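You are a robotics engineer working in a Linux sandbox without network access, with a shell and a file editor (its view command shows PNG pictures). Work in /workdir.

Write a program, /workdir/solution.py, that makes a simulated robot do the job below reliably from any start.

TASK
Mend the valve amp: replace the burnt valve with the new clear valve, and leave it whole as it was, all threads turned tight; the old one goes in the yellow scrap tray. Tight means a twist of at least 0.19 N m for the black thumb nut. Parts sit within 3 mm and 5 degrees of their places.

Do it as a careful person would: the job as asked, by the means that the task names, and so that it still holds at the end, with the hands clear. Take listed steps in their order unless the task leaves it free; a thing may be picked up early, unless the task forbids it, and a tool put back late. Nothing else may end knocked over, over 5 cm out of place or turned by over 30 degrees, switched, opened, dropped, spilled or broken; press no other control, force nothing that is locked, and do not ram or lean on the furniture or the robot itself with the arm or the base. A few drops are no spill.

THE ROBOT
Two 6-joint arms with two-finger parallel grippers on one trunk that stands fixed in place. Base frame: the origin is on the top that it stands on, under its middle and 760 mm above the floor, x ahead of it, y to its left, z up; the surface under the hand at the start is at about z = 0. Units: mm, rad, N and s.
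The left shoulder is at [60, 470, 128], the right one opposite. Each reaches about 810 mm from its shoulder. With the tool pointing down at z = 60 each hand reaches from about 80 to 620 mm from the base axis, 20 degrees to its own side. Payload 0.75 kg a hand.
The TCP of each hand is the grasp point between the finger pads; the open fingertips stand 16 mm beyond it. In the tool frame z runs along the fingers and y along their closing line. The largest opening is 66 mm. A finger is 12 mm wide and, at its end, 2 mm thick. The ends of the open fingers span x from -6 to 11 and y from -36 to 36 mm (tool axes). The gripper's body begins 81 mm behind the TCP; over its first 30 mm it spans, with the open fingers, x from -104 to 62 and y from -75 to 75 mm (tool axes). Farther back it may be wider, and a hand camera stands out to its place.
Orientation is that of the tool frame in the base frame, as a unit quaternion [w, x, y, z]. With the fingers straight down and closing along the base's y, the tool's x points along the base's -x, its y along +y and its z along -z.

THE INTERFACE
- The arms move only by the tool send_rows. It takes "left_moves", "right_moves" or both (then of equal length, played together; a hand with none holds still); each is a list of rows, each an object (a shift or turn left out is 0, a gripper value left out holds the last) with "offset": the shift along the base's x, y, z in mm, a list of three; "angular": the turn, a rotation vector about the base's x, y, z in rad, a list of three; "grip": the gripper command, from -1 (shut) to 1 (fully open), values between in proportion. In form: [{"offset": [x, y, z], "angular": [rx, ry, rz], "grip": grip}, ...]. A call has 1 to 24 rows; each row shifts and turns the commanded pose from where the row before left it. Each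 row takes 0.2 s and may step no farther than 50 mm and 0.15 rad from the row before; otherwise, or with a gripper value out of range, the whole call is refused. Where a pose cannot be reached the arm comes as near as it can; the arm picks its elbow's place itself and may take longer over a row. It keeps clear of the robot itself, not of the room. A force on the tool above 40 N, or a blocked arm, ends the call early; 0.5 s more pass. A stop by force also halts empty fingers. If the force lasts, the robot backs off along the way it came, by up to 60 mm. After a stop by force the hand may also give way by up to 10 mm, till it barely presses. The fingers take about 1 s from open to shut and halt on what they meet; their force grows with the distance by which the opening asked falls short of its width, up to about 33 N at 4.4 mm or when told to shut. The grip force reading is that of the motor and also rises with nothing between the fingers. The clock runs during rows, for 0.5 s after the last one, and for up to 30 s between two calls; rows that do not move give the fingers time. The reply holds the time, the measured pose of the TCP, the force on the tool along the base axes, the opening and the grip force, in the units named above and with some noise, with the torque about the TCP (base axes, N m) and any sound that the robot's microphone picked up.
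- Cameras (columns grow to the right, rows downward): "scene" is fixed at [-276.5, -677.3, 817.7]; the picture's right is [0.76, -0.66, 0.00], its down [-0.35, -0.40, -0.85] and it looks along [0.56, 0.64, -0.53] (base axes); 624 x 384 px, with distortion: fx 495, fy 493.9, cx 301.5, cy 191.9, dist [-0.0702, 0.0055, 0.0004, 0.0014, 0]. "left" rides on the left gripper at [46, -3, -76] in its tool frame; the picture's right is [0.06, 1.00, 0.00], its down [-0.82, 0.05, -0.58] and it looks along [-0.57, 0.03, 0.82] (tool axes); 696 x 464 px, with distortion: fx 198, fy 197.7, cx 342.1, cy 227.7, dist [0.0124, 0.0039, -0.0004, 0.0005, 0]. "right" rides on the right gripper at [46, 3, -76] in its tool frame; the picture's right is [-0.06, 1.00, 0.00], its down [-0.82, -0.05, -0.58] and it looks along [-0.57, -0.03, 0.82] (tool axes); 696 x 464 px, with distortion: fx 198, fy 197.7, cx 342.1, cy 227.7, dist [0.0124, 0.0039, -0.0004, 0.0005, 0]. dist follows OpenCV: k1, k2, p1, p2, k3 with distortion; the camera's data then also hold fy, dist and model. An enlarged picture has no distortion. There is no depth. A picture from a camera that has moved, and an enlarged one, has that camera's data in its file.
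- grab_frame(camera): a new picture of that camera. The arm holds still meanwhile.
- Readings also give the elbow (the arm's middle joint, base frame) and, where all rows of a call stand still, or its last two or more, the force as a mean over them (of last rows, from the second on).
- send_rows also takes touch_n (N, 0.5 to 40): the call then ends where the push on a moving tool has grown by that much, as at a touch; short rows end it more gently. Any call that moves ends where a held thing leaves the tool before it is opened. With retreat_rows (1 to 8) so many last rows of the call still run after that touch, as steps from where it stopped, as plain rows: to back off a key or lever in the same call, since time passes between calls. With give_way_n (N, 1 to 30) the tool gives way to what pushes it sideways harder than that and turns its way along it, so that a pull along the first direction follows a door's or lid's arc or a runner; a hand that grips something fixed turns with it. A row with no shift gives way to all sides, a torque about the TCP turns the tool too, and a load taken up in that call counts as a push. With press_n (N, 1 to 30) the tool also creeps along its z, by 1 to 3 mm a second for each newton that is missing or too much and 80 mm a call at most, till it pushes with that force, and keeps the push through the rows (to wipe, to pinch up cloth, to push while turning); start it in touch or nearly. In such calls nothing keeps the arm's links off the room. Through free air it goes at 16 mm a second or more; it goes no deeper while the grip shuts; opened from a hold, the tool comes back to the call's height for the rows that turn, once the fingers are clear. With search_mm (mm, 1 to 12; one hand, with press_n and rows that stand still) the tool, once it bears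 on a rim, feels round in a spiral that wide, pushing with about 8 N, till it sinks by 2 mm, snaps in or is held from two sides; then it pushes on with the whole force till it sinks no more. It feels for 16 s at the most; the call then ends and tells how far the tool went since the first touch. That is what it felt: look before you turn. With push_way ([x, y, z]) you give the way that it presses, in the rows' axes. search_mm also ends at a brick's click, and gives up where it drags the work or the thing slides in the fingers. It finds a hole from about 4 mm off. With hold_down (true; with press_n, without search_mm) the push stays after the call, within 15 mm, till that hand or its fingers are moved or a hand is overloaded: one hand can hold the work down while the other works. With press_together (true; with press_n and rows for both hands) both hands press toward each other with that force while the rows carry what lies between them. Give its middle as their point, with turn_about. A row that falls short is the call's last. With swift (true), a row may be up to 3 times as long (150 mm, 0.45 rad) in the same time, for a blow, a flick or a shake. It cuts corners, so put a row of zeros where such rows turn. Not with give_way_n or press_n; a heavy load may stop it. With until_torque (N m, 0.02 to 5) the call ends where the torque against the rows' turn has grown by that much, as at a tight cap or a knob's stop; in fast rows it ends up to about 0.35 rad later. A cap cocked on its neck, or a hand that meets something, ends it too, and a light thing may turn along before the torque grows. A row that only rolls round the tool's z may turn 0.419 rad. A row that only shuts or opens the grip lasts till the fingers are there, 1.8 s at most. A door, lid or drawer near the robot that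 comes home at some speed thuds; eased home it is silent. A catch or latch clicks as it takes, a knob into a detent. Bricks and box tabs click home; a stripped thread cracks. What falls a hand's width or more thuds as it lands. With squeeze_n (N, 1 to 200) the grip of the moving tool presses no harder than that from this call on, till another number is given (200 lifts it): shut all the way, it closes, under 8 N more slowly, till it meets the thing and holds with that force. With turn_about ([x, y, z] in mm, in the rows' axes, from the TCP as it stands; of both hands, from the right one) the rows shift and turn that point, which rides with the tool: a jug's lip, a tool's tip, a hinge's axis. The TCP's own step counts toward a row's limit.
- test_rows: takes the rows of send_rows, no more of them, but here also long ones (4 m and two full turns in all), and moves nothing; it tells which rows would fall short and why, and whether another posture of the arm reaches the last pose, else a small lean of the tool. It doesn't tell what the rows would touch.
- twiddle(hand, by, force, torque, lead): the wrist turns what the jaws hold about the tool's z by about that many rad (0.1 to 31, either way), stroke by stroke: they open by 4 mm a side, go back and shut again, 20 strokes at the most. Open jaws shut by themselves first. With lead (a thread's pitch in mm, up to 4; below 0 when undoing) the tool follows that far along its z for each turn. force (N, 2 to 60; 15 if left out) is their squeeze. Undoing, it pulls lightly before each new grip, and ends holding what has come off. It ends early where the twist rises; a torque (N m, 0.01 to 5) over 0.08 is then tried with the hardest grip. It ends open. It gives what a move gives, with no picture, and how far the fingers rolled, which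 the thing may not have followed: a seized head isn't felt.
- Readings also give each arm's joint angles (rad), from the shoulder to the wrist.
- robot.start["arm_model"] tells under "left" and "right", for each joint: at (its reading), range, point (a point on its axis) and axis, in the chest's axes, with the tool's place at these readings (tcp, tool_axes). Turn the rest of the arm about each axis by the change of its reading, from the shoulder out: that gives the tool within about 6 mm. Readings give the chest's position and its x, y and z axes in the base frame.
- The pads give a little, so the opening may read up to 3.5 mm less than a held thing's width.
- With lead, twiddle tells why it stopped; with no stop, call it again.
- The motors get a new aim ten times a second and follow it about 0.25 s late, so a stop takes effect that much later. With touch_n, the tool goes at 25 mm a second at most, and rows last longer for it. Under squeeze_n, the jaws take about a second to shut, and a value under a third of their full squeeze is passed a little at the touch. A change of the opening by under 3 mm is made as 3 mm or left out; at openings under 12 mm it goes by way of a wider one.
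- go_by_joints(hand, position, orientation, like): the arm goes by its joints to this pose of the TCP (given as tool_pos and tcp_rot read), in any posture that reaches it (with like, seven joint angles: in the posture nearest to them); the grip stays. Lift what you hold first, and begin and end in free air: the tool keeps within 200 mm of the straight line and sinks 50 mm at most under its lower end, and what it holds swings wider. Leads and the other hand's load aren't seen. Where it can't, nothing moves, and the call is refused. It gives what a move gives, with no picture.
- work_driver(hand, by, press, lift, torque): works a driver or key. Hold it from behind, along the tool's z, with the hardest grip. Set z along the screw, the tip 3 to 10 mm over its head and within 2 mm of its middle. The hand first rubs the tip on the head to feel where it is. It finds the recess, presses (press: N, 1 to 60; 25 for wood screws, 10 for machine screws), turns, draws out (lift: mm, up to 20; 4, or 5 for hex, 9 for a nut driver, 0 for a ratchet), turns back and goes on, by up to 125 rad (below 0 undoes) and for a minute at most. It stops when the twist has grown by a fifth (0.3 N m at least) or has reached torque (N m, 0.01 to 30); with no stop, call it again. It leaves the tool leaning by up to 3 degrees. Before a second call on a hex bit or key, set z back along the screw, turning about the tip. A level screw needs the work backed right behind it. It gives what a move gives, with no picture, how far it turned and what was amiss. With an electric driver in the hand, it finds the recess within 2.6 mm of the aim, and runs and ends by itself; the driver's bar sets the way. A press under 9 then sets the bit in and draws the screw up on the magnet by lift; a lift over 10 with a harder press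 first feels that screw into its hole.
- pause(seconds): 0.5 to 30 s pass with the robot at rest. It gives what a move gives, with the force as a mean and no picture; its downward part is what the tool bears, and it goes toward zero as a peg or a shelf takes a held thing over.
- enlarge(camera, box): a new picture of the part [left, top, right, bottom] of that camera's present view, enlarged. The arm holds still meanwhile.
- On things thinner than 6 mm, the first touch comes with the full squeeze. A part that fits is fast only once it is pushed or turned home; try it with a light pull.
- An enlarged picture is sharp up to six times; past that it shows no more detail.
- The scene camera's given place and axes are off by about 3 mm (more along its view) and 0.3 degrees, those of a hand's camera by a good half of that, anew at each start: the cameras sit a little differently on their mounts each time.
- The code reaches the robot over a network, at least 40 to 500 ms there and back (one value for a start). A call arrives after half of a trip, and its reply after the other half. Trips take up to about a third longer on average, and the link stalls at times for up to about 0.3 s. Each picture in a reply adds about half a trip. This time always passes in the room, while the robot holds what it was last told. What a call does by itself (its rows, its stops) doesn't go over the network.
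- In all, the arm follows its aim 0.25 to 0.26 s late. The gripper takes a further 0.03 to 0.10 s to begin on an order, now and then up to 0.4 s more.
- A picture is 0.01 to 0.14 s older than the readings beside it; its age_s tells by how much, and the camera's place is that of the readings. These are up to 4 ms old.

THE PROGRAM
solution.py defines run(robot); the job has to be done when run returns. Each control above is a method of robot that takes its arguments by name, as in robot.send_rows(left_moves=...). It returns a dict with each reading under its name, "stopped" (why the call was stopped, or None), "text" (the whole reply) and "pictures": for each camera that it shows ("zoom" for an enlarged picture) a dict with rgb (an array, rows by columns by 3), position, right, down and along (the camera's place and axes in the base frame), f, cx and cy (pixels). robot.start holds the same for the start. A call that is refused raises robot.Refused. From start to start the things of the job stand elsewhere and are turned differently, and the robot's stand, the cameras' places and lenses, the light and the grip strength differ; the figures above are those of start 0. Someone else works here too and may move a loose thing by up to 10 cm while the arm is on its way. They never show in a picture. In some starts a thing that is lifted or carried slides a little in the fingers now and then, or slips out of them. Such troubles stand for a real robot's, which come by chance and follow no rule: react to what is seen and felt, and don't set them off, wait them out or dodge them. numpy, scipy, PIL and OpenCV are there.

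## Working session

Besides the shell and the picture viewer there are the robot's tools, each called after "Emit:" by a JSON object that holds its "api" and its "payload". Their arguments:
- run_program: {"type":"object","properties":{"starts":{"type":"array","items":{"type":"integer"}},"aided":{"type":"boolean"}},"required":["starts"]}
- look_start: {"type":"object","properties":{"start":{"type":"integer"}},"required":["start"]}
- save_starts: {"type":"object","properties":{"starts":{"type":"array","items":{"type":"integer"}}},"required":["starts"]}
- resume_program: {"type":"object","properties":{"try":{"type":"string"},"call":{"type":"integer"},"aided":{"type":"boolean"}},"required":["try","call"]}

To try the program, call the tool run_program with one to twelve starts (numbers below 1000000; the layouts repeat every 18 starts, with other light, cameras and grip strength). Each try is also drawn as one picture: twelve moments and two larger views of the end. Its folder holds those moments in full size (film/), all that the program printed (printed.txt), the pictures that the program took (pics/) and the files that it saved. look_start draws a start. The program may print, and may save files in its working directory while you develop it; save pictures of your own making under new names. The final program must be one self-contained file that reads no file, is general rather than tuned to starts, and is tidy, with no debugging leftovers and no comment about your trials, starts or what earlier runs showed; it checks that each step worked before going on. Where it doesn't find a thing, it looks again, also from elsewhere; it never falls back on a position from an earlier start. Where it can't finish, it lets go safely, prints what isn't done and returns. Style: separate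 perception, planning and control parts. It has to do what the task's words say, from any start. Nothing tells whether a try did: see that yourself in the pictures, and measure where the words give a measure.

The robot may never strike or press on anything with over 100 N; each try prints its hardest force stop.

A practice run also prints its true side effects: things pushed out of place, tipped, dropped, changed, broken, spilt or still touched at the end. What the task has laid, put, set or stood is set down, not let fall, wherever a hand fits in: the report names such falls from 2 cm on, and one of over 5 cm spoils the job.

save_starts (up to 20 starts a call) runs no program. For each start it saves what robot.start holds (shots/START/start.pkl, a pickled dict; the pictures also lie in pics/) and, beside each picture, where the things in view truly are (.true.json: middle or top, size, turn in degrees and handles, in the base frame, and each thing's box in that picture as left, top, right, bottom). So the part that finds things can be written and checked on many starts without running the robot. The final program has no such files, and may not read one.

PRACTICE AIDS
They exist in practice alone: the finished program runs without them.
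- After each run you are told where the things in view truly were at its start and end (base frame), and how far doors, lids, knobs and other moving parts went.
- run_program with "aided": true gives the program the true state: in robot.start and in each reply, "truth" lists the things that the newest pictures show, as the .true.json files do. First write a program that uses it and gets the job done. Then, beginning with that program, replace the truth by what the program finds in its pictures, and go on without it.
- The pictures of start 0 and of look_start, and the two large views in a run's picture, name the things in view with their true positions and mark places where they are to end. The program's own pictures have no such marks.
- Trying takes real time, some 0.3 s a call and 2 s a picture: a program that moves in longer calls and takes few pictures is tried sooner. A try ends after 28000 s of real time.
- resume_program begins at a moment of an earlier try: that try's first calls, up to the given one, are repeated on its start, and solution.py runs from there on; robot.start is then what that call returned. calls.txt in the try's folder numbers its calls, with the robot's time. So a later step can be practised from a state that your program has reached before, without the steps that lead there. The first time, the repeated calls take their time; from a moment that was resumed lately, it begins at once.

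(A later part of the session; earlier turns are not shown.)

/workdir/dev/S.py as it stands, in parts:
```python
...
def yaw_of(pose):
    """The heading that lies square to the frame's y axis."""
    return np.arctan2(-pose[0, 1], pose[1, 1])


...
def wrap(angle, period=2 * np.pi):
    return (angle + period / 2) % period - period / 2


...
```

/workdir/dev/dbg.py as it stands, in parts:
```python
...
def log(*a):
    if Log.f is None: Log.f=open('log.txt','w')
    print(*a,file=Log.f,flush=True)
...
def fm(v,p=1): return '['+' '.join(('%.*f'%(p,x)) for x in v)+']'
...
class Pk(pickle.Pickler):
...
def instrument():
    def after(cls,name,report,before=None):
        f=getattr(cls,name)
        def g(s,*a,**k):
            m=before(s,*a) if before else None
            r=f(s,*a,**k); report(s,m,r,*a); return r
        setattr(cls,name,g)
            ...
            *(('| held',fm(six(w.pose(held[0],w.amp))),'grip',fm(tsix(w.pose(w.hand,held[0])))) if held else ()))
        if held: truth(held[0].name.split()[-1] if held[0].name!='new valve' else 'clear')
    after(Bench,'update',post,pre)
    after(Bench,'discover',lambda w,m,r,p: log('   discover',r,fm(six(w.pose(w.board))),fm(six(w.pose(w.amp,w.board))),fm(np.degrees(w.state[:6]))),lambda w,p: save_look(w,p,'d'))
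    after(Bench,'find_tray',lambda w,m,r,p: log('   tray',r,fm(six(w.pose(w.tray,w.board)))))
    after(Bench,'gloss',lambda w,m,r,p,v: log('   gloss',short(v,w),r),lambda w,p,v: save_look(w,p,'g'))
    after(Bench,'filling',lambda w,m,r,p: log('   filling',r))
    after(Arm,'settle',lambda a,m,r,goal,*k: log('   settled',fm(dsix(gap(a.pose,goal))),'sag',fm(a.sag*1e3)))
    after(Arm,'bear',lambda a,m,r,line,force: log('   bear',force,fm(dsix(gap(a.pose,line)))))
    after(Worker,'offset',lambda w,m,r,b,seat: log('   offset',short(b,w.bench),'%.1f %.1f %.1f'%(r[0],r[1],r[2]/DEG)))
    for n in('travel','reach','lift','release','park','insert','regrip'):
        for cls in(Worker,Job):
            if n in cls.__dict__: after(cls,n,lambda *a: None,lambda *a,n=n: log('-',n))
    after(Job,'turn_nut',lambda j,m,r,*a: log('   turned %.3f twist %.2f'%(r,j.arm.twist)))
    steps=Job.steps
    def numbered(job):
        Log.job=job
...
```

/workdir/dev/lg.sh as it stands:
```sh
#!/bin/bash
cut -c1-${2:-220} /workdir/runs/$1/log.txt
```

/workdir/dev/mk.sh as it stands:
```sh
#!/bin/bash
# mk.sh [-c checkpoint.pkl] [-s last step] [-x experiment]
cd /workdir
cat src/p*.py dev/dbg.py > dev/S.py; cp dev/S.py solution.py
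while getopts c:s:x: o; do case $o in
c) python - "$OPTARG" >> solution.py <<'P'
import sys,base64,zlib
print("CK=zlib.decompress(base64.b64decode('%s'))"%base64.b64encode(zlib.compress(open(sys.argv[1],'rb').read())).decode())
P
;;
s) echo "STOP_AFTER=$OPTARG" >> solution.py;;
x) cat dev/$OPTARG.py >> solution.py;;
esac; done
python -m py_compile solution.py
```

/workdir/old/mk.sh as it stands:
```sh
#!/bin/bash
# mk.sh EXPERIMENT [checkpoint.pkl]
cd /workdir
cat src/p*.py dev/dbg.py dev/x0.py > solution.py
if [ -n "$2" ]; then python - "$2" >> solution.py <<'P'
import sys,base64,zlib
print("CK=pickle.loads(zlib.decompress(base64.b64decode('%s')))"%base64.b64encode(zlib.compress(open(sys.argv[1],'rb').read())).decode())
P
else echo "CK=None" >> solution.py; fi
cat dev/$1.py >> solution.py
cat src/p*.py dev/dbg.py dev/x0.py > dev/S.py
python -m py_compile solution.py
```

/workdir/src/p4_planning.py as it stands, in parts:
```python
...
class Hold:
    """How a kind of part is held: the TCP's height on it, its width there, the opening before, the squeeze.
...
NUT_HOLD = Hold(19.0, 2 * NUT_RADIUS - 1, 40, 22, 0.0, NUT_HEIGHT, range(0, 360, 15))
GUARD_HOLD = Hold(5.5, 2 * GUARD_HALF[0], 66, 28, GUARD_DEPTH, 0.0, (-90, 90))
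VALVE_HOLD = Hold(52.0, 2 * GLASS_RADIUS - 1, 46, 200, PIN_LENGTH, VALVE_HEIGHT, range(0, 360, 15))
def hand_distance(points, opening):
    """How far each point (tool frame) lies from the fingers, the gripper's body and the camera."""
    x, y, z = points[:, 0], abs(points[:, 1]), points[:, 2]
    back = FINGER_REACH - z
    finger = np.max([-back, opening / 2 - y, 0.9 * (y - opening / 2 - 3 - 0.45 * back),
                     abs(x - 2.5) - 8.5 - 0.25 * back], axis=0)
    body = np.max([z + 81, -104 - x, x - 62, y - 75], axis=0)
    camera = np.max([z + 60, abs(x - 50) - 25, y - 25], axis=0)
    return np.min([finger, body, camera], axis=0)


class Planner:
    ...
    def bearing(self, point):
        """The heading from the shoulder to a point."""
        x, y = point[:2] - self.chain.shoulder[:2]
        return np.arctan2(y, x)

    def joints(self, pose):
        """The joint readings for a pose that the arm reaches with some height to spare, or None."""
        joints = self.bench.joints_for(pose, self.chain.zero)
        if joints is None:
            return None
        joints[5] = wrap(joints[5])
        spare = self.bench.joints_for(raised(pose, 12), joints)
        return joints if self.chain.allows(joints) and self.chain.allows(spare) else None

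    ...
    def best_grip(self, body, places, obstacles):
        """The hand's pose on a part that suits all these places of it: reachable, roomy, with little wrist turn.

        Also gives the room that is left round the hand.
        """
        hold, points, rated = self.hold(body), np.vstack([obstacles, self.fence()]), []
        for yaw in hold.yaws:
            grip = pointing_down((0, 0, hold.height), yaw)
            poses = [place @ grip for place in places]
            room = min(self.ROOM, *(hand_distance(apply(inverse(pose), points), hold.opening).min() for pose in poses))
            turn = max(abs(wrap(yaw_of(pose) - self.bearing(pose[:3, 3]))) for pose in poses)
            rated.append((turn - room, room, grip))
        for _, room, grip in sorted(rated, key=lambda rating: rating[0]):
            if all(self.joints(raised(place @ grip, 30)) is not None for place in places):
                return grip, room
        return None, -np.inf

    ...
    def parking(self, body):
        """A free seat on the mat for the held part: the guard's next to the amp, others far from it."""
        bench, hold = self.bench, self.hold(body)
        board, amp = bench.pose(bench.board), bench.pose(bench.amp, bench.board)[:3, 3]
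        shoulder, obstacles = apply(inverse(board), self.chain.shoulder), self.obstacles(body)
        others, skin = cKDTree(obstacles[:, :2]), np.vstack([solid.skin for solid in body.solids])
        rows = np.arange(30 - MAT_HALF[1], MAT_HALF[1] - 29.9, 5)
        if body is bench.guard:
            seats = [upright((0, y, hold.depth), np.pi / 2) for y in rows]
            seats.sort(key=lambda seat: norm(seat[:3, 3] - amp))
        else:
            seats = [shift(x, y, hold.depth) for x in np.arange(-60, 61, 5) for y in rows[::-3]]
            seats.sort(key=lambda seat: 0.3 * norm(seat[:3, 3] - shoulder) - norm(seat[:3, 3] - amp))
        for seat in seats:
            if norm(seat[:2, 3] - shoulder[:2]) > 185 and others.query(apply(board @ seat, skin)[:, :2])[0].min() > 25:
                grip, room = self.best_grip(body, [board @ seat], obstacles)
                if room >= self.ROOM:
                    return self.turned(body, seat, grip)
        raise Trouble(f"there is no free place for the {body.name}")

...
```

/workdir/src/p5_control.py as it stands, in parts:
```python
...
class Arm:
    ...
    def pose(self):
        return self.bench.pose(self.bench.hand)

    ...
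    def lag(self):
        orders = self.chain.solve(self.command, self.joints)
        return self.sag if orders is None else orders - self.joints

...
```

```bash
cd /workdir && bash dev/lg.sh 021_start0 200 | head -120
```

```text
== STEP 0 find the amp call 0
#1 go_by_joints t 1.1 p [269.0 321.7 351.3] J6 0.616 F [0.8 -1.4 1.6] T [-0.02 -0.03 0.03] op 66.1 0.1  
#2 1r [0.0 0.0 0.0] 0.00 g66 t 2.1 p [269.0 321.7 351.3] J6 0.616 F [1.1 -0.1 1.7] T [-0.02 -0.01 -0.01] op 66.1 0.2  
- travel
#3 8r [-14.7 -186.0 -22.1] -0.00 t 4.5 p [255.0 137.7 321.9] J6 1.037 F [-2.9 5.2 -4.5] T [-0.04 -0.02 -0.06] op 66.1 0.1  
   discover True [270.5 155.8 11.0 -0.0 0.0 0.4] [-0.3 0.1 0.0 0.0 0.0 0.0] [0.6 0.1 0.1 -3.5 -0.3 -0.0]
   tray True [44.3 -232.5 -0.0 0.0 -0.0 -0.7]
== STEP 1 take off the first thumb nut call 4
- reach
- travel
#5 11r [-17.2 -76.8 -120.2] -1.03 t 9.4 p [240.2 59.8 205.1] J6 0.106 F [0.6 -0.3 2.6] T [0.09 0.02 0.07] op 66.1 0.1  
#6 1r [0.0 0.0 0.0] 0.00 g40 t 10.8 p [239.8 59.5 205.0] J6 0.106 F [-0.2 -0.3 1.6] T [0.03 -0.02 0.00] op 39.9 0.0  
#7 look board:33/0.91 amp:62/0.98 guard:171/0.99 tray:41/0.88 nut0:56/0.73 | hand [-23.6 -93.5 191.8 -0.2 0.2 -59.4] corr [0.0 0.5 -0.3 -0.2 -0.1 0.2]
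#8 look board:67/0.90 amp:58/0.98 guard:209/1.00 tray:80/0.69 nut0:159/0.89 | hand [-23.9 -93.7 191.6 0.0 0.2 -59.6] corr [-0.2 -0.2 -0.3 0.2 0.1 -0.1]
#9 2r [-1.0 2.6 -5.7] -0.00 t 13.2 p [239.7 61.2 190.2] J6 0.103 F [3.8 -6.4 1.8] T [0.06 0.06 0.04] op 39.9 0.1  
   settled [-1.1 -0.0 1.9 -0.4 -0.2 -0.2] sag [3.3 -21.7 -6.3 0.3 -0.2 -0.3]
#10 3r [-0.7 -0.7 -17.8] 0.00 t 14.5 p [238.2 62.2 173.3] J6 0.099 F [2.8 -6.2 1.1] T [0.06 0.04 0.01] op 39.9 0.1  
#11 look board:23/0.96 amp:62/1.00 guard:185/0.95 tray:37/0.95 nut0:72/0.86 | hand [-25.3 -91.0 160.1 0.1 -0.1 -60.1] corr [0.2 -0.1 0.1 -0.1 -0.0 0.1]
#12 2r [0.9 -4.8 -2.8] 0.01 t 16.2 p [237.3 61.6 173.4] J6 0.101 F [-2.0 5.0 -1.8] T [0.04 0.01 -0.03] op 39.9 0.1  
#13 2r [5.1 1.4 -0.2] 0.01 t 17.4 p [238.5 59.8 173.7] J6 0.103 F [-3.5 6.1 -2.4] T [-0.06 -0.01 -0.07] op 39.9 0.2  
#14 2r [-1.6 4.8 2.5] -0.01 t 18.6 p [238.8 60.2 173.5] J6 0.103 F [1.6 -5.0 0.6] T [0.00 0.03 0.02] op 39.9 0.0  
#15 2r [-1.1 1.0 0.3] -0.00 t 19.8 p [237.8 60.9 172.7] J6 0.099 F [2.0 -5.8 1.2] T [-0.03 -0.04 0.02] op 39.9 0.1  
   settled [0.7 0.4 0.5 -0.0 -0.2 -0.1] sag [-1.4 -22.9 -6.1 2.0 -0.7 -5.9]
- regrip
#16 1r [0.0 0.0 0.0] 0.00 g40 t 20.7 p [237.8 61.0 172.6] J6 0.099 F [2.4 -5.5 1.3] T [0.02 -0.06 0.02] op 39.9 0.0  
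#17 8r [0.0 0.0 0.0] -2.94 t 23.1 p [237.5 62.9 172.2] J6 -2.847 F [2.1 -4.7 0.8] T [-0.04 0.03 0.05] op 39.9 0.1  
#18 look board:50/0.74 amp:105/0.90 guard:103/0.96 nut0:73/0.70 new:37/0.62 | hand [-25.3 -89.4 159.0 0.2 0.8 131.1] corr [0.8 0.8 0.1 -0.0 0.3 -0.1]
#19 2r [-0.9 -6.4 -2.3] 0.00 t 24.8 p [238.7 61.1 172.0] J6 -2.847 F [0.4 1.7 -0.6] T [0.05 0.06 -0.06] op 39.9 0.0  
   settled [-1.0 -0.6 1.0 0.1 0.1 0.3] sag [-0.3 -21.6 -11.5 2.4 2.2 1.1]
#20 2r [1.1 2.7 1.4] 0.00 t 26.0 p [238.7 61.1 172.0] J6 -2.847 F [-0.4 0.6 -1.9] T [0.01 0.01 0.03] op 39.9 0.0  
   bear 0 [0.0 -0.0 0.0 0.1 -0.0 -0.1]
#21 1r [0.0 0.0 0.0] 0.00 g0 squeeze_n=200 t 27.4 p [237.9 60.6 172.1] J6 -2.847 F [1.0 1.0 0.3] T [-0.03 -0.02 0.00] op 23.9 32.9  
#22 10r [0.0 0.0 0.1] 0.50 t 30.2 p [237.9 60.7 172.1] J6 -2.347 F [-0.1 1.5 0.7] T [-0.23 -0.01 -0.05] op 23.9 32.9  
   turned -0.498 twist -0.06
#23 13r [0.0 0.0 0.8] 5.19 t 33.6 p [237.5 60.5 172.8] J6 2.840 F [-0.6 -2.4 0.2] T [0.14 -0.14 -0.06] op 23.9 32.7  
   turned -5.188 twist -0.06
- regrip
#24 1r [0.0 0.0 0.0] 0.00 g40 t 34.7 p [237.5 61.9 172.8] J6 2.850 F [-0.9 0.5 -1.2] T [-0.09 0.03 -0.05] op 39.9 0.1  
#25 14r [0.0 0.0 0.0] -5.69 t 38.3 p [237.4 60.6 173.7] J6 -2.833 F [0.4 -0.3 -0.1] T [0.05 0.02 0.01] op 39.9 0.1  
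#26 look board:52/0.73 amp:107/0.82 guard:99/0.94 tray:9/0.22 nut0:73/0.77 new:37/0.68 | hand [-25.2 -91.8 160.7 -0.2 0.1 131.5] corr [0.2 0.1 0.1 -0.2 0.2 -0.2]
   settled [0.2 -0.2 0.1 0.2 -0.1 -0.0] sag [-0.3 -21.6 -11.5 2.4 2.2 1.1]
#27 2r [-1.3 -0.4 0.8] 0.01 t 40.0 p [237.0 60.2 173.7] J6 -2.836 F [0.4 -1.7 -0.3] T [-0.06 -0.08 -0.07] op 39.9 0.2  
   bear 0 [0.4 0.4 0.1 0.2 -0.2 0.2]
#28 1r [0.0 0.0 0.0] 0.00 g0 squeeze_n=22 t 41.6 p [236.9 61.0 173.7] J6 -2.831 F [0.8 -2.5 0.2] T [0.20 0.02 -0.02] op 23.2 19.1  
#29 14r [0.0 0.0 0.9] 5.67 t 45.1 p [237.6 61.3 174.7] J6 2.836 F [-1.0 2.3 -0.3] T [-0.11 -0.06 -0.06] op 22.8 17.6  
   turned -5.665 twist -0.07
- regrip
#30 1r [0.0 0.0 0.0] 0.00 g40 t 46.5 p [236.9 60.9 174.6] J6 2.843 F [-0.6 1.3 -1.4] T [-0.02 -0.03 -0.06] op 39.9 0.0  
#31 14r [0.0 0.0 0.0] -5.68 t 50.1 p [237.4 61.5 175.7] J6 -2.831 F [-1.4 1.7 -1.7] T [-0.04 -0.05 0.04] op 39.9 0.1  
#32 look board:53/0.75 amp:93/0.80 guard:98/0.96 tray:9/0.22 nut0:72/0.78 new:37/0.70 | hand [-25.2 -91.1 162.8 0.1 0.2 131.5] corr [0.2 -0.1 0.1 0.1 0.2 -0.3]
   settled [0.2 -0.9 -1.2 -0.1 -0.2 0.0] sag [-0.3 -21.6 -11.5 2.4 2.2 1.1]
#33 2r [-0.0 1.0 1.1] 0.02 t 51.8 p [237.0 61.9 175.7] J6 -2.834 F [-0.7 1.2 -2.5] T [-0.04 -0.09 -0.10] op 39.9 0.1  
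   bear 0 [0.4 -0.4 0.0 -0.2 -0.3 0.2]
#34 1r [0.0 0.0 0.0] 0.00 g0 squeeze_n=22 t 53.5 p [237.8 60.9 175.8] J6 -2.831 F [0.2 -1.9 -0.3] T [-0.14 0.08 -0.01] op 22.4 19.1  
#35 14r [0.0 0.0 0.9] 5.67 t 57.1 p [237.8 60.9 176.6] J6 2.845 F [0.0 0.5 -0.3] T [-0.16 -0.20 -0.05] op 22.4 19.3  
   turned -5.677 twist -0.07
- regrip
#36 1r [0.0 0.0 0.0] 0.00 g40 t 58.2 p [236.7 61.2 176.8] J6 2.852 F [0.1 1.0 -1.8] T [-0.05 -0.06 0.03] op 40.7 0.1  
#37 14r [0.0 0.0 0.0] -5.69 t 62.0 p [236.7 62.4 176.7] J6 -2.843 F [-1.0 1.3 -0.9] T [0.01 -0.03 0.04] op 40.7 0.1  
#38 look board:52/0.75 amp:90/0.83 guard:100/0.96 tray:9/0.22 nut0:72/0.82 new:38/0.68 | hand [-25.7 -90.8 163.7 0.1 0.3 131.1] corr [0.3 -0.6 0.1 -0.2 0.0 0.1]
#39 2r [-1.0 -1.7 -5.0] 0.01 t 63.7 p [237.6 61.6 176.6] J6 -2.845 F [-0.2 2.1 -0.9] T [0.02 0.06 -0.07] op 40.7 0.1  
   settled [-0.2 -0.4 -1.2 0.1 -0.1 0.1] sag [1.2 -19.0 -11.5 1.6 1.7 2.9]
#40 2r [0.8 1.4 3.9] -0.00 t 64.9 p [237.1 62.8 176.9] J6 -2.845 F [-1.6 2.7 -2.0] T [-0.06 0.00 -0.03] op 40.7 0.1  
   bear 0 [0.5 -1.2 -0.3 -0.3 -0.3 -0.0]
#41 1r [0.0 0.0 0.0] 0.00 g0 squeeze_n=22 t 66.5 p [237.0 61.4 176.8] J6 -2.845 F [0.2 -0.2 0.5] T [-0.07 -0.07 0.00] op 23.9 18.2  
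#42 14r [0.0 0.0 0.9] 5.68 t 70.0 p [237.7 61.7 177.6] J6 2.843 F [-0.4 -0.9 0.9] T [-0.03 -0.14 -0.07] op 23.9 18.1  
   turned -5.687 twist -0.08
- regrip
#43 1r [0.0 0.0 0.0] 0.00 g40 t 71.2 p [237.4 62.5 177.6] J6 2.850 F [0.0 1.5 -1.2] T [-0.09 -0.02 -0.08] op 39.9 0.1  
#44 14r [0.0 0.0 0.0] -5.69 t 74.7 p [237.7 60.8 179.2] J6 -2.834 F [1.0 -1.5 -0.1] T [-0.01 0.01 0.05] op 39.9 0.0  
#45 look board:53/0.74 amp:91/0.84 guard:95/0.94 tray:9/0.22 nut0:72/0.79 new:38/0.63 | hand [-25.0 -92.0 166.3 -0.1 0.1 131.4] corr [-0.1 -0.1 -0.0 -0.0 0.2 -0.1]
#46 2r [-1.7 -0.6 -7.4] 0.01 t 76.4 p [237.5 60.8 176.7] J6 -2.827 F [1.9 -2.0 1.2] T [0.07 0.07 -0.05] op 39.9 0.0  
   settled [0.2 0.0 -0.4 0.0 0.2 -0.2] sag [0.4 -17.3 -12.1 2.9 2.5 0.0]
#47 2r [1.7 -0.2 6.0] 0.00 t 77.6 p [236.5 61.8 176.4] J6 -2.827 F [-0.3 -0.3 -0.4] T [0.07 0.02 -0.07] op 39.9 0.0  
   bear 0 [1.0 -1.0 0.4 -0.2 -0.4 -0.0]
#48 1r [0.0 0.0 0.0] 0.00 g0 squeeze_n=22 t 79.2 p [236.5 61.8 176.5] J6 -2.826 F [0.1 0.9 0.1] T [-0.01 0.18 -0.07] op 23.9 19.3  
#49 14r [0.0 0.0 0.9] 5.67 t 82.7 p [237.0 62.0 177.4] J6 2.840 F [-0.2 0.5 0.5] T [-0.04 0.03 -0.08] op 23.9 19.2  
   turned -5.666 twist -0.08
- regrip
#50 1r [0.0 0.0 0.0] 0.00 g40 t 83.9 p [237.2 61.5 177.4] J6 2.845 F [1.2 -1.8 -1.1] T [0.09 -0.01 -0.03] op 40.3 0.1  
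#51 14r [0.0 0.0 0.0] -5.68 t 87.6 p [238.2 61.1 178.5] J6 -2.834 F [1.2 -2.9 -0.1] T [0.09 0.03 0.05] op 40.3 0.0  
#52 look board:52/0.75 amp:90/0.81 guard:100/0.95 tray:9/0.44 nut0:71/0.83 new:40/0.60 | hand [-24.0 -92.2 165.7 -0.1 -0.1 131.4] corr [0.4 -0.5 0.1 -0.1 0.1 -0.0]
   settled [-1.0 0.2 -1.3 0.1 0.1 0.0] sag [0.4 -17.3 -12.1 2.9 2.5 0.0]
#53 2r [0.7 0.3 0.9] 0.01 t 89.3 p [237.8 60.9 178.5] J6 -2.836 F [1.6 -2.9 0.6] T [0.07 -0.02 -0.03] op 40.3 0.0  
   bear 0 [0.4 0.2 0.0 0.1 -0.0 0.2]
#54 1r [0.0 0.0 0.0] 0.00 g0 squeeze_n=22 t 91.1 p [236.7 61.4 178.5] J6 -2.836 F [0.2 0.1 0.0] T [0.00 -0.13 -0.09] op 23.6 19.3  
#55 14r [0.0 0.0 0.9] 5.68 t 94.7 p [237.2 61.5 179.4] J6 2.840 F [0.7 0.2 0.9] T [-0.08 0.06 -0.04] op 23.6 18.9  
   turned -5.675 twist -0.04
- regrip
#56 1r [0.0 0.0 0.0] 0.00 g40 t 95.8 p [238.0 61.9 179.4] J6 2.852 F [0.0 0.3 -1.1] T [-0.02 -0.01 -0.03] op 39.5 0.1  
#57 14r [0.0 0.0 0.0] -5.69 t 99.4 p [238.3 61.1 179.6] J6 -2.833 F [0.8 -2.6 -0.1] T [0.10 0.04 0.09] op 39.5 0.0  
#58 look board:53/0.74 amp:93/0.83 guard:96/0.92 tray:9/0.67 nut0:71/0.85 new:40/0.62 | hand [-24.2 -92.1 166.6 0.1 0.0 131.5] corr [0.0 -0.2 -0.1 0.0 0.0 -0.1]
   settled [-0.8 0.1 -1.4 -0.1 -0.0 -0.0] sag [0.4 -17.3 -12.1 2.9 2.5 0.0]
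#59 2r [0.1 0.0 0.2] 0.02 t 101.1 p [237.4 61.0 179.4] J6 -2.834 F [1.1 -0.3 -1.2] T [-0.03 -0.05 -0.07] op 39.5 0.1  
   bear 0 [0.9 0.1 0.2 -0.1 -0.2 0.1]
#60 1r [0.0 0.0 0.0] 0.00 g0 squeeze_n=22 t 102.7 p [236.5 61.6 179.5] J6 -2.833 F [0.5 -1.5 0.3] T [0.11 0.03 -0.07] op 22.4 19.0  
#61 14r [0.0 0.0 0.9] 5.67 t 106.3 p [237.4 62.0 180.2] J6 2.838 F [-1.3 2.2 -1.0] T [-0.07 -0.02 -0.04] op 22.4 19.4  
   turned -5.670 twist -0.04
#62 3r [-0.8 0.6 11.9] -0.01 t 107.7 p [236.6 62.4 188.6] J6 2.845 F [0.1 1.4 -2.3] T [-0.06 -0.06 0.03] op 22.4 18.9  
- lift
#63 4r [-1.0 0.9 12.4] 0.00 t 109.2 p [236.2 63.4 200.2] J6 2.845 F [0.2 1.0 -1.6] T [-0.03 -0.07 -0.05] op 22.4 19.1  
#64 2r [-0.0 0.3 14.0] -0.00 t 110.4 p [235.2 63.8 222.2] J6 2.848 F [-1.7 4.9 -2.6] T [-0.04 -0.04 -0.07] op 22.4 19.0  
#65 look board:64/0.92 amp:86/0.73 guard:150/0.95 nut0:41/0.76 nut1:31/0.61 new:20/0.75 | hand [-27.0 -89.1 209.3 1.0 1.0 97.4] corr [0.2 0.3 0.2 0.1 0.1 0.2] | held [-27.2 -90.0 189.0 0.2 0.6 0.9] gr
   T black thumb nut [240.0, 242.0, 158.0] -90.0 0
   T black thumb nut [238.0, 60.0, 206.0] 30.0 1
- park
- travel
#66 2r [-0.4 0.0 0.2] 0.00 t 112.2 p [235.4 63.7 224.6] J6 2.848 F [-3.0 5.9 -3.1] T [-0.06 -0.05 0.00] op 22.4 19.4  
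#67 7r [0.0 0.0 0.0] -2.82 t 114.6 p [235.7 62.1 224.6] J6 0.037 F [-0.7 2.6 -1.2] T [-0.02 0.01 0.04] op 22.4 19.8  
#68 18r [2.4 350.6 -162.7] 0.91 t 119.0 p [235.8 412.2 70.9] J6 0.037 F [0.9 -0.6 1.6] T [-0.03 0.04 0.02] op 22.4 19.0  
#69 look board:57/1.00 nut0:42/0.95 | hand [-26.7 264.0 58.2 0.1 -1.8 -14.6] corr [3.6 -0.7 -0.8 0.1 -0.3 0.2] | held [-27.2 264.2 37.8 1.2 -0.6 -111.2] grip [-0.2 0.9 20.4 0.7 0.1 96.5]
   T black thumb nut [240.0, 242.0, 158.0] -90.0 0
   T black thumb nut [237.0, 416.0, 55.0] -82.0 2
#70 4r [-2.7 0.4 -31.4] 0.00 t 121.0 p [234.4 413.0 39.2] J6 0.026 F [0.7 0.6 1.8] T [0.01 0.04 -0.01] op 22.4 18.9  
#71 5r [-0.3 0.4 -8.1] -0.00 t 122.8 p [234.1 413.3 31.7] J6 0.026 F [-3.0 1.2 12.8] T [0.08 0.07 -0.01] op 22.4 19.4  
- release
#72 2r [3.5 -1.5 4.0] 0.00 t 124.0 p [234.2 413.3 31.8] J6 0.024 F [-0.3 0.4 3.0] T [0.09 0.08 -0.04] op 22.4 19.7  
   bear 0 [-0.1 -0.0 -0.1 0.1 -0.1 -0.1]
#73 1r [0.0 0.0 0.0] 0.00 g40 t 125.2 p [234.7 413.0 31.5] J6 0.024 F [-0.1 1.1 -0.3] T [0.00 0.04 0.00] op 40.3 0.0  
#74 5r [3.0 -2.2 37.5] -0.01 t 127.0 p [236.6 411.5 64.2] J6 0.028 F [0.2 0.4 -3.9] T [-0.02 -0.08 -0.05] op 40.3 0.0  
```

```bash
cd /workdir && bash dev/lg.sh 021_start0 230 | sed -n '121,400p' | grep -v "^#.*r \[" | tail -62;  bash dev/lg.sh 021_start0 200 | tail -24
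```

```text
== STEP 2 take off the second thumb nut call 76
- reach
- travel
   settled [1.2 -0.2 0.4 0.3 0.1 0.1] sag [-1.8 -8.7 1.8 3.6 -10.4 -4.4]
   settled [0.2 -0.1 1.4 0.2 -0.2 -0.1] sag [-0.8 -9.0 0.8 1.3 -10.0 -2.8]
- regrip
   settled [0.9 -0.5 0.4 -0.2 0.1 -0.0] sag [3.2 -5.8 -4.2 3.2 -10.2 2.3]
   bear 0 [-0.0 0.0 -0.0 0.0 0.1 0.0]
   turned -0.488 twist -0.08
   turned -5.198 twist -0.07
- regrip
   settled [0.5 0.3 -1.2 -0.2 0.0 -0.5] sag [-2.3 -7.7 -1.8 2.9 -13.3 -3.3]
   bear 0 [0.5 -0.1 -0.2 0.2 -0.2 -0.0]
   turned -5.672 twist -0.08
- regrip
   settled [0.8 -0.2 -1.3 -0.1 -0.3 0.0] sag [-2.3 -7.7 -1.8 2.9 -13.3 -3.3]
   bear 0 [1.0 -0.2 -0.2 0.1 -0.1 0.4]
   turned -5.667 twist -0.06
- regrip
   settled [0.8 -0.6 -1.4 -0.0 -0.5 0.0] sag [-2.3 -7.7 -1.8 2.9 -13.3 -3.3]
   bear 0 [0.8 0.1 -0.1 0.0 -0.3 0.2]
   turned -5.674 twist -0.05
- regrip
   settled [-0.5 -1.1 -1.6 -0.1 0.0 -0.1] sag [-0.8 -7.7 1.6 3.3 -16.5 -2.7]
   bear 0 [1.2 0.0 0.1 -0.0 -0.1 -0.2]
   turned -5.658 twist -0.04
- regrip
   settled [-0.6 -1.0 -1.5 -0.2 -0.0 0.0] sag [-0.8 -7.7 1.6 3.3 -16.5 -2.7]
   bear 0 [0.5 0.1 0.1 0.2 -0.2 0.4]
   turned -5.676 twist -0.04
- regrip
   settled [-1.0 -0.3 -0.0 0.1 0.0 -0.1] sag [3.3 -7.7 1.6 3.3 -15.3 0.2]
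   bear 0 [1.5 0.6 -0.3 0.1 -0.1 -0.0]
   turned -5.676 twist -0.07
- lift
   T black thumb nut [239.0, 242.0, 209.0] 13.0 1
   T black thumb nut [234.0, 416.0, 17.0] -82.0 0
- park
- travel
   T black thumb nut [283.0, 415.0, 56.0] 111.0 1
   T black thumb nut [234.0, 416.0, 17.0] -82.0 0
- release
   bear 0 [-0.5 0.1 -0.1 0.1 0.0 0.1]
== STEP 3 take off the guard call 148
- reach
- travel
   settled [-0.4 1.2 -1.9 0.3 0.0 -0.2] sag [1.7 -2.3 -0.4 4.8 -17.4 -5.2]
   settled [-0.5 -0.0 -1.2 -0.1 -0.1 0.1] sag [-0.7 -6.3 2.6 1.7 -23.8 -1.2]
- lift
   T steel valve guard [240.0, 150.0, 180.0] -89.0 0
- park
!! TROUBLE Trouble there is no free place for the guard
cpu 7.7724437140000004
- reach
- travel
#149 5r [-1.2 -1.7 141.5] -0.03 t 251.7 p [285.6 412.3 203.6] J6 -2.395 F [0.4 1.6 -1.8] T [0.02 -0.05 -0.08] op 39.9 0.1  
#150 5r [0.0 0.0 0.0] 1.87 t 253.5 p [285.8 412.4 206.6] J6 -0.538 F [-1.0 0.3 -2.5] T [0.02 -0.08 -0.04] op 39.9 0.0  
#151 11r [-54.1 -262.9 -19.5] -0.85 t 256.5 p [236.9 152.2 190.6] J6 -0.524 F [-0.2 -0.6 1.8] T [0.02 0.04 0.07] op 39.9 0.1  
#152 1r [0.0 0.0 0.0] 0.00 g66 t 257.9 p [236.5 151.7 189.2] J6 -0.531 F [0.7 -1.0 1.4] T [0.09 0.02 0.04] op 65.7 0.1  
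#153 look board:48/0.98 amp:106/0.81 guard:360/0.95 tray:26/0.96 | hand [-24.5 -0.2 176.2 0.3 0.2 -90.3] corr [0.2 0.0 -0.0 -0.0 -0.1 0.2]
#154 2r [-1.3 0.7 -5.0] 0.01 t 259.6 p [236.5 150.8 181.7] J6 -0.520 F [2.8 -3.0 2.3] T [0.02 0.04 -0.05] op 65.7 0.0  
   settled [-0.4 1.2 -1.9 0.3 0.0 -0.2] sag [1.7 -2.3 -0.4 4.8 -17.4 -5.2]
#155 4r [0.2 0.1 -27.3] -0.00 t 261.2 p [235.1 151.1 160.0] J6 -0.520 F [0.8 -0.3 2.2] T [0.05 0.04 0.10] op 65.7 0.0  
#156 look board:36/0.97 amp:46/0.70 guard:438/0.95 tray:19/0.84 | hand [-25.9 -1.1 146.4 -0.2 -0.2 -90.1] corr [0.2 -0.3 -0.6 -0.0 -0.0 0.1]
#157 2r [2.0 2.5 0.4] 0.01 t 262.9 p [234.7 151.3 158.2] J6 -0.527 F [0.1 -1.5 1.0] T [-0.02 -0.09 0.03] op 65.7 0.1  
#158 2r [3.1 -1.6 11.5] 0.01 t 264.1 p [235.7 153.5 159.4] J6 -0.525 F [0.5 -0.4 -2.5] T [0.02 0.05 -0.02] op 65.7 0.0  
#159 2r [0.6 -1.3 0.4] 0.00 t 265.2 p [236.5 152.3 161.3] J6 -0.525 F [-0.3 -0.5 -3.1] T [0.01 -0.04 -0.12] op 65.7 0.0  
   settled [-0.5 -0.0 -1.2 -0.1 -0.1 0.1] sag [-0.7 -6.3 2.6 1.7 -23.8 -1.2]
#160 1r [0.0 0.0 0.0] 0.00 g0 squeeze_n=28 t 266.8 p [236.8 151.5 162.2] J6 -0.522 F [-0.3 0.6 0.0] T [-0.11 0.01 -0.10] op 47.9 26.4  
- lift
#161 7r [0.3 -0.2 21.9] 0.00 t 269.0 p [236.8 151.2 179.0] J6 -0.518 F [-1.1 0.3 -4.5] T [-0.05 -0.01 -0.07] op 47.9 26.4  
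#162 2r [-0.1 0.0 16.8] 0.00 t 270.2 p [236.7 151.0 196.3] J6 -0.511 F [-0.5 0.2 -5.1] T [-0.02 -0.03 -0.06] op 47.9 26.2  
#163 look board:36/1.00 amp:30/1.00 guard:419/0.95 tray:14/1.00 | hand [-24.1 -1.0 183.1 -0.3 -0.1 -89.3] corr [0.1 0.2 0.1 -0.1 -0.1 0.1] | held [-24.2 -0.2 175.3 -0.1 -0.0 0.7] grip [0.1 -0.8 7.8 -0
   T steel valve guard [240.0, 150.0, 180.0] -89.0 0
- park
!! TROUBLE Trouble there is no free place for the guard
cpu 7.7724437140000004
```

```bash
cd /workdir && python - <<'E'
p='src/p4_planning.py'; s=open(p).read()
s=s.replace('''    finger = np.max([-back, opening / 2 - y, 0.9 * (y - opening / 2 - 3 - 0.45 * back),
                     abs(x - 2.5) - 8.5 - 0.25 * back], axis=0)''','''    finger = np.max([-back, back - 97, opening / 2 - y, 0.9 * (y - opening / 2 - 3 - 0.45 * back),
                     abs(x - 2.5) - 8.5 - 0.25 * back], axis=0)''')
s=s.replace('GUARD_HOLD = Hold(5.5,','GUARD_HOLD = Hold(5.0,')
s=s.replace('''                if room >= self.ROOM:
                    return self.turned''','''                if room >= self.ROOM and self.wrist_turn(board @ seat @ grip) < 1.3:
                    return self.turned''')
s=s.replace('''            turn = max(abs(wrap(yaw_of(pose) - self.bearing(pose[:3, 3]))) for pose in poses)
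            rated.append((turn - room, room, grip))''','''            rated.append((max(map(self.wrist_turn, poses)) - room, room, grip))''')
s=s.replace('''    def joints(self, pose):''','''    def wrist_turn(self, pose):
        return abs(wrap(yaw_of(pose) - self.bearing(pose[:3, 3])))

    def joints(self, pose):''')
open(p,'w').write(s)
p='dev/dbg.py'; s=open(p).read()
s=s.replace("    after(Arm,'bear',","    after(Arm,'send',lambda a,m,r,*k: log('      lag',fm(a.lag()*1e3,0),'way',fm(a.way,0)))\n    after(Arm,'bear',")
open(p,'w').write(s)
E
ls runs/021_start0/ck*; bash dev/lg.sh 021_start0 200 | sed -n '121,140p'; bash dev/mk.sh -c runs/021_start0/ck148.pkl
```

```text
runs/021_start0/ck000.pkl
runs/021_start0/ck004.pkl
runs/021_start0/ck076.pkl
runs/021_start0/ck148.pkl
#75 look board:67/1.00 nut0:57/0.98 | hand [-26.3 263.3 52.3 -0.4 -1.0 -14.5] corr [-0.1 0.0 0.8 0.1 -0.2 0.1]
#76 look board:9/1.00 nut0:157/0.89 | hand [-26.3 263.2 52.3 -0.4 -1.0 -14.5] corr [-0.0 -0.1 0.0 0.0 0.0 -0.0]
== STEP 2 take off the second thumb nut call 76
- reach
- travel
#77 12r [-3.8 -172.2 137.5] -0.57 t 131.1 p [237.6 241.6 204.5] J6 0.103 F [-2.3 3.2 -2.0] T [0.05 0.09 0.05] op 40.3 0.1  
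#78 1r [0.0 0.0 0.0] 0.00 g40 t 132.1 p [237.6 241.6 204.5] J6 0.103 F [-2.5 2.5 -2.3] T [0.01 0.09 0.06] op 40.3 0.0  
#79 look board:47/1.00 amp:85/0.95 guard:68/1.00 nut1:57/0.75 | hand [-22.5 91.1 191.7 0.4 0.2 -45.0] corr [0.2 0.2 -0.2 0.0 -0.1 0.1]
#80 look board:30/0.70 amp:133/0.53 guard:168/1.00 nut1:158/0.83 | hand [-22.8 91.3 191.9 0.5 0.2 -44.9] corr [-0.3 0.1 0.2 0.1 0.1 0.0]
#81 2r [-5.7 4.0 -13.2] 0.00 t 134.3 p [234.3 240.5 192.9] J6 0.103 F [3.6 -2.9 0.7] T [0.04 0.02 -0.04] op 40.3 0.1  
#82 2r [2.7 2.6 -0.8] 0.01 t 135.5 p [234.3 242.8 190.9] J6 0.101 F [2.9 -3.3 1.7] T [0.07 0.01 0.02] op 40.3 0.1  
   settled [1.2 -0.2 0.4 0.3 0.1 0.1] sag [-1.8 -8.7 1.8 3.6 -10.4 -4.4]
#83 4r [2.1 -0.1 -23.4] 0.01 t 137.1 p [235.2 242.6 171.9] J6 0.101 F [0.1 -0.7 1.6] T [0.06 0.02 0.04] op 40.3 0.1  
#84 look board:46/1.00 amp:95/0.93 guard:85/0.96 nut1:74/0.77 | hand [-25.2 92.3 158.6 -0.2 0.2 -44.9] corr [0.2 0.1 -0.7 -0.1 -0.1 0.1]
   settled [0.2 -0.1 1.4 0.2 -0.2 -0.1] sag [-0.8 -9.0 0.8 1.3 -10.0 -2.8]
- regrip
#85 1r [0.0 0.0 0.0] 0.00 g40 t 138.6 p [235.2 242.8 170.9] J6 0.101 F [0.1 -0.9 3.0] T [0.04 0.06 0.04] op 40.3 0.1  
#86 8r [0.0 0.0 0.0] -2.95 t 141.1 p [235.9 243.8 170.0] J6 -2.843 F [0.2 -0.4 2.1] T [-0.04 -0.02 0.04] op 40.3 0.1  
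#87 look board:28/1.00 amp:63/0.89 guard:265/1.00 nut1:75/0.80 | hand [-24.5 93.7 157.6 0.2 0.3 146.4] corr [0.3 0.2 0.4 0.2 -0.0 -0.0]
#88 2r [-0.5 -3.8 9.7] 0.00 t 142.8 p [236.0 244.2 172.6] J6 -2.845 F [0.8 -0.8 -2.5] T [0.06 0.04 -0.03] op 40.3 0.0  
```

Emit:
{"api": "resume_program", "payload": {"try": "021_start0", "call": 148, "aided": true}}

```text
start 0: the program ran to its end; ended at 432 s after 145 calls; force stops 0; side effects: none; picture: runs/022_start0/film.png
truly, at the start (base frame, mm): red valve amp middle [258.0, 150.0, 88.0], turned -90.0 degrees; steel valve guard middle [240.0, 150.0, 146.0], turned -90.0 degrees; clear valve middle [240.0, 186.0, 103.0], turned -90.0 degrees; clear valve middle [220.0, -35.0, 54.0], turned -90.0 degrees; black thumb nut middle [240.0, 242.0, 158.0], turned -90.0 degrees; black thumb nut middle [240.0, 58.0, 158.0], turned -90.0 degrees; burnt valve middle [240.0, 114.0, 103.0], turned -90.0 degrees; amp scrap top [309.0, -82.0, 15.0], turned -90.0 degrees; music box lid middle [268.0, -630.0, 80.0], turned to -0.0 degrees (shut 0.0, open 100.0); coffee mill crank middle [490.0, -383.0, 101.0], turned to 0.0 degrees (shut 0.0, open 360.0); valve amp leaflet middle [464.0, 356.0, 133.0], turned -90.0 degrees; coffee bean jar middle [470.0, -470.0, 50.0], turned -90.0 degrees; music box crank middle [280.0, -657.0, 40.0], turned to 0.0 degrees (shut 0.0, open 360.0); music box middle [270.0, -630.0, 38.0], turned -90.0 degrees; coffee pot middle [270.0, -263.0, 45.0], turned 90.0 degrees; tea glass middle [450.0, -620.0, 43.0], turned 90.0 degrees
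truly, at the end (base frame, mm): red valve amp middle [258.0, 150.0, 88.0], turned -90.0 degrees; steel valve guard middle [265.0, 347.0, 18.0], turned 0.0 degrees; clear valve middle [240.0, 186.0, 103.0], turned -90.0 degrees; clear valve middle [240.0, 115.0, 106.0], turned -90.0 degrees; black thumb nut middle [285.0, 416.0, 17.0], turned 111.0 degrees; black thumb nut middle [234.0, 416.0, 17.0], turned -82.0 degrees; burnt valve middle [307.0, -72.0, 31.0], turned -173.0 degrees; amp scrap top [309.0, -82.0, 15.0], turned -90.0 degrees; repair work board middle [265.0, 150.0, 13.0], turned -90.0 degrees; yellow scrap tray middle [309.0, -82.0, 22.0], turned -90.0 degrees; music box lid middle [268.0, -630.0, 80.0], turned to -0.0 degrees (shut 0.0, open 100.0); coffee mill crank middle [490.0, -383.0, 101.0], turned to 0.0 degrees (shut 0.0, open 360.0); coffee bean jar middle [470.0, -470.0, 50.0], turned -90.0 degrees; music box crank middle [280.0, -657.0, 40.0], turned to 0.0 degrees (shut 0.0, open 360.0); valve amp leaflet middle [464.0, 356.0, 133.0], turned -90.0 degrees; music box middle [270.0, -630.0, 38.0], turned -90.0 degrees
truly, parts that move: music box lid turns from 0 (shut) to 100 (open) degrees: -0 at the start, -0 to -0 on the way, -0 at the end; coffee mill crank turns from 0 (shut) to 360 (open) degrees: 0 at the start, 0 to 0 on the way, 0 at the end; music box crank turns from 0 (shut) to 360 (open) degrees: 0 at the start, 0 to 0 on the way, 0 at the end; soda stand head slides from 0 (shut) to 150 (open) mm: 0 at the start, 0 to 0 on the way, 0 at the end; soda siphon stand gas button slides from 0 (shut) to 6 (open) mm: -0 at the start, -0 to -0 on the way, -0 at the end
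Stopped: the new valve is not home. Not done: plug in the new valve; put the guard back; screw the first thumb nut tight; screw the second thumb nut tight; take the hand away.
```

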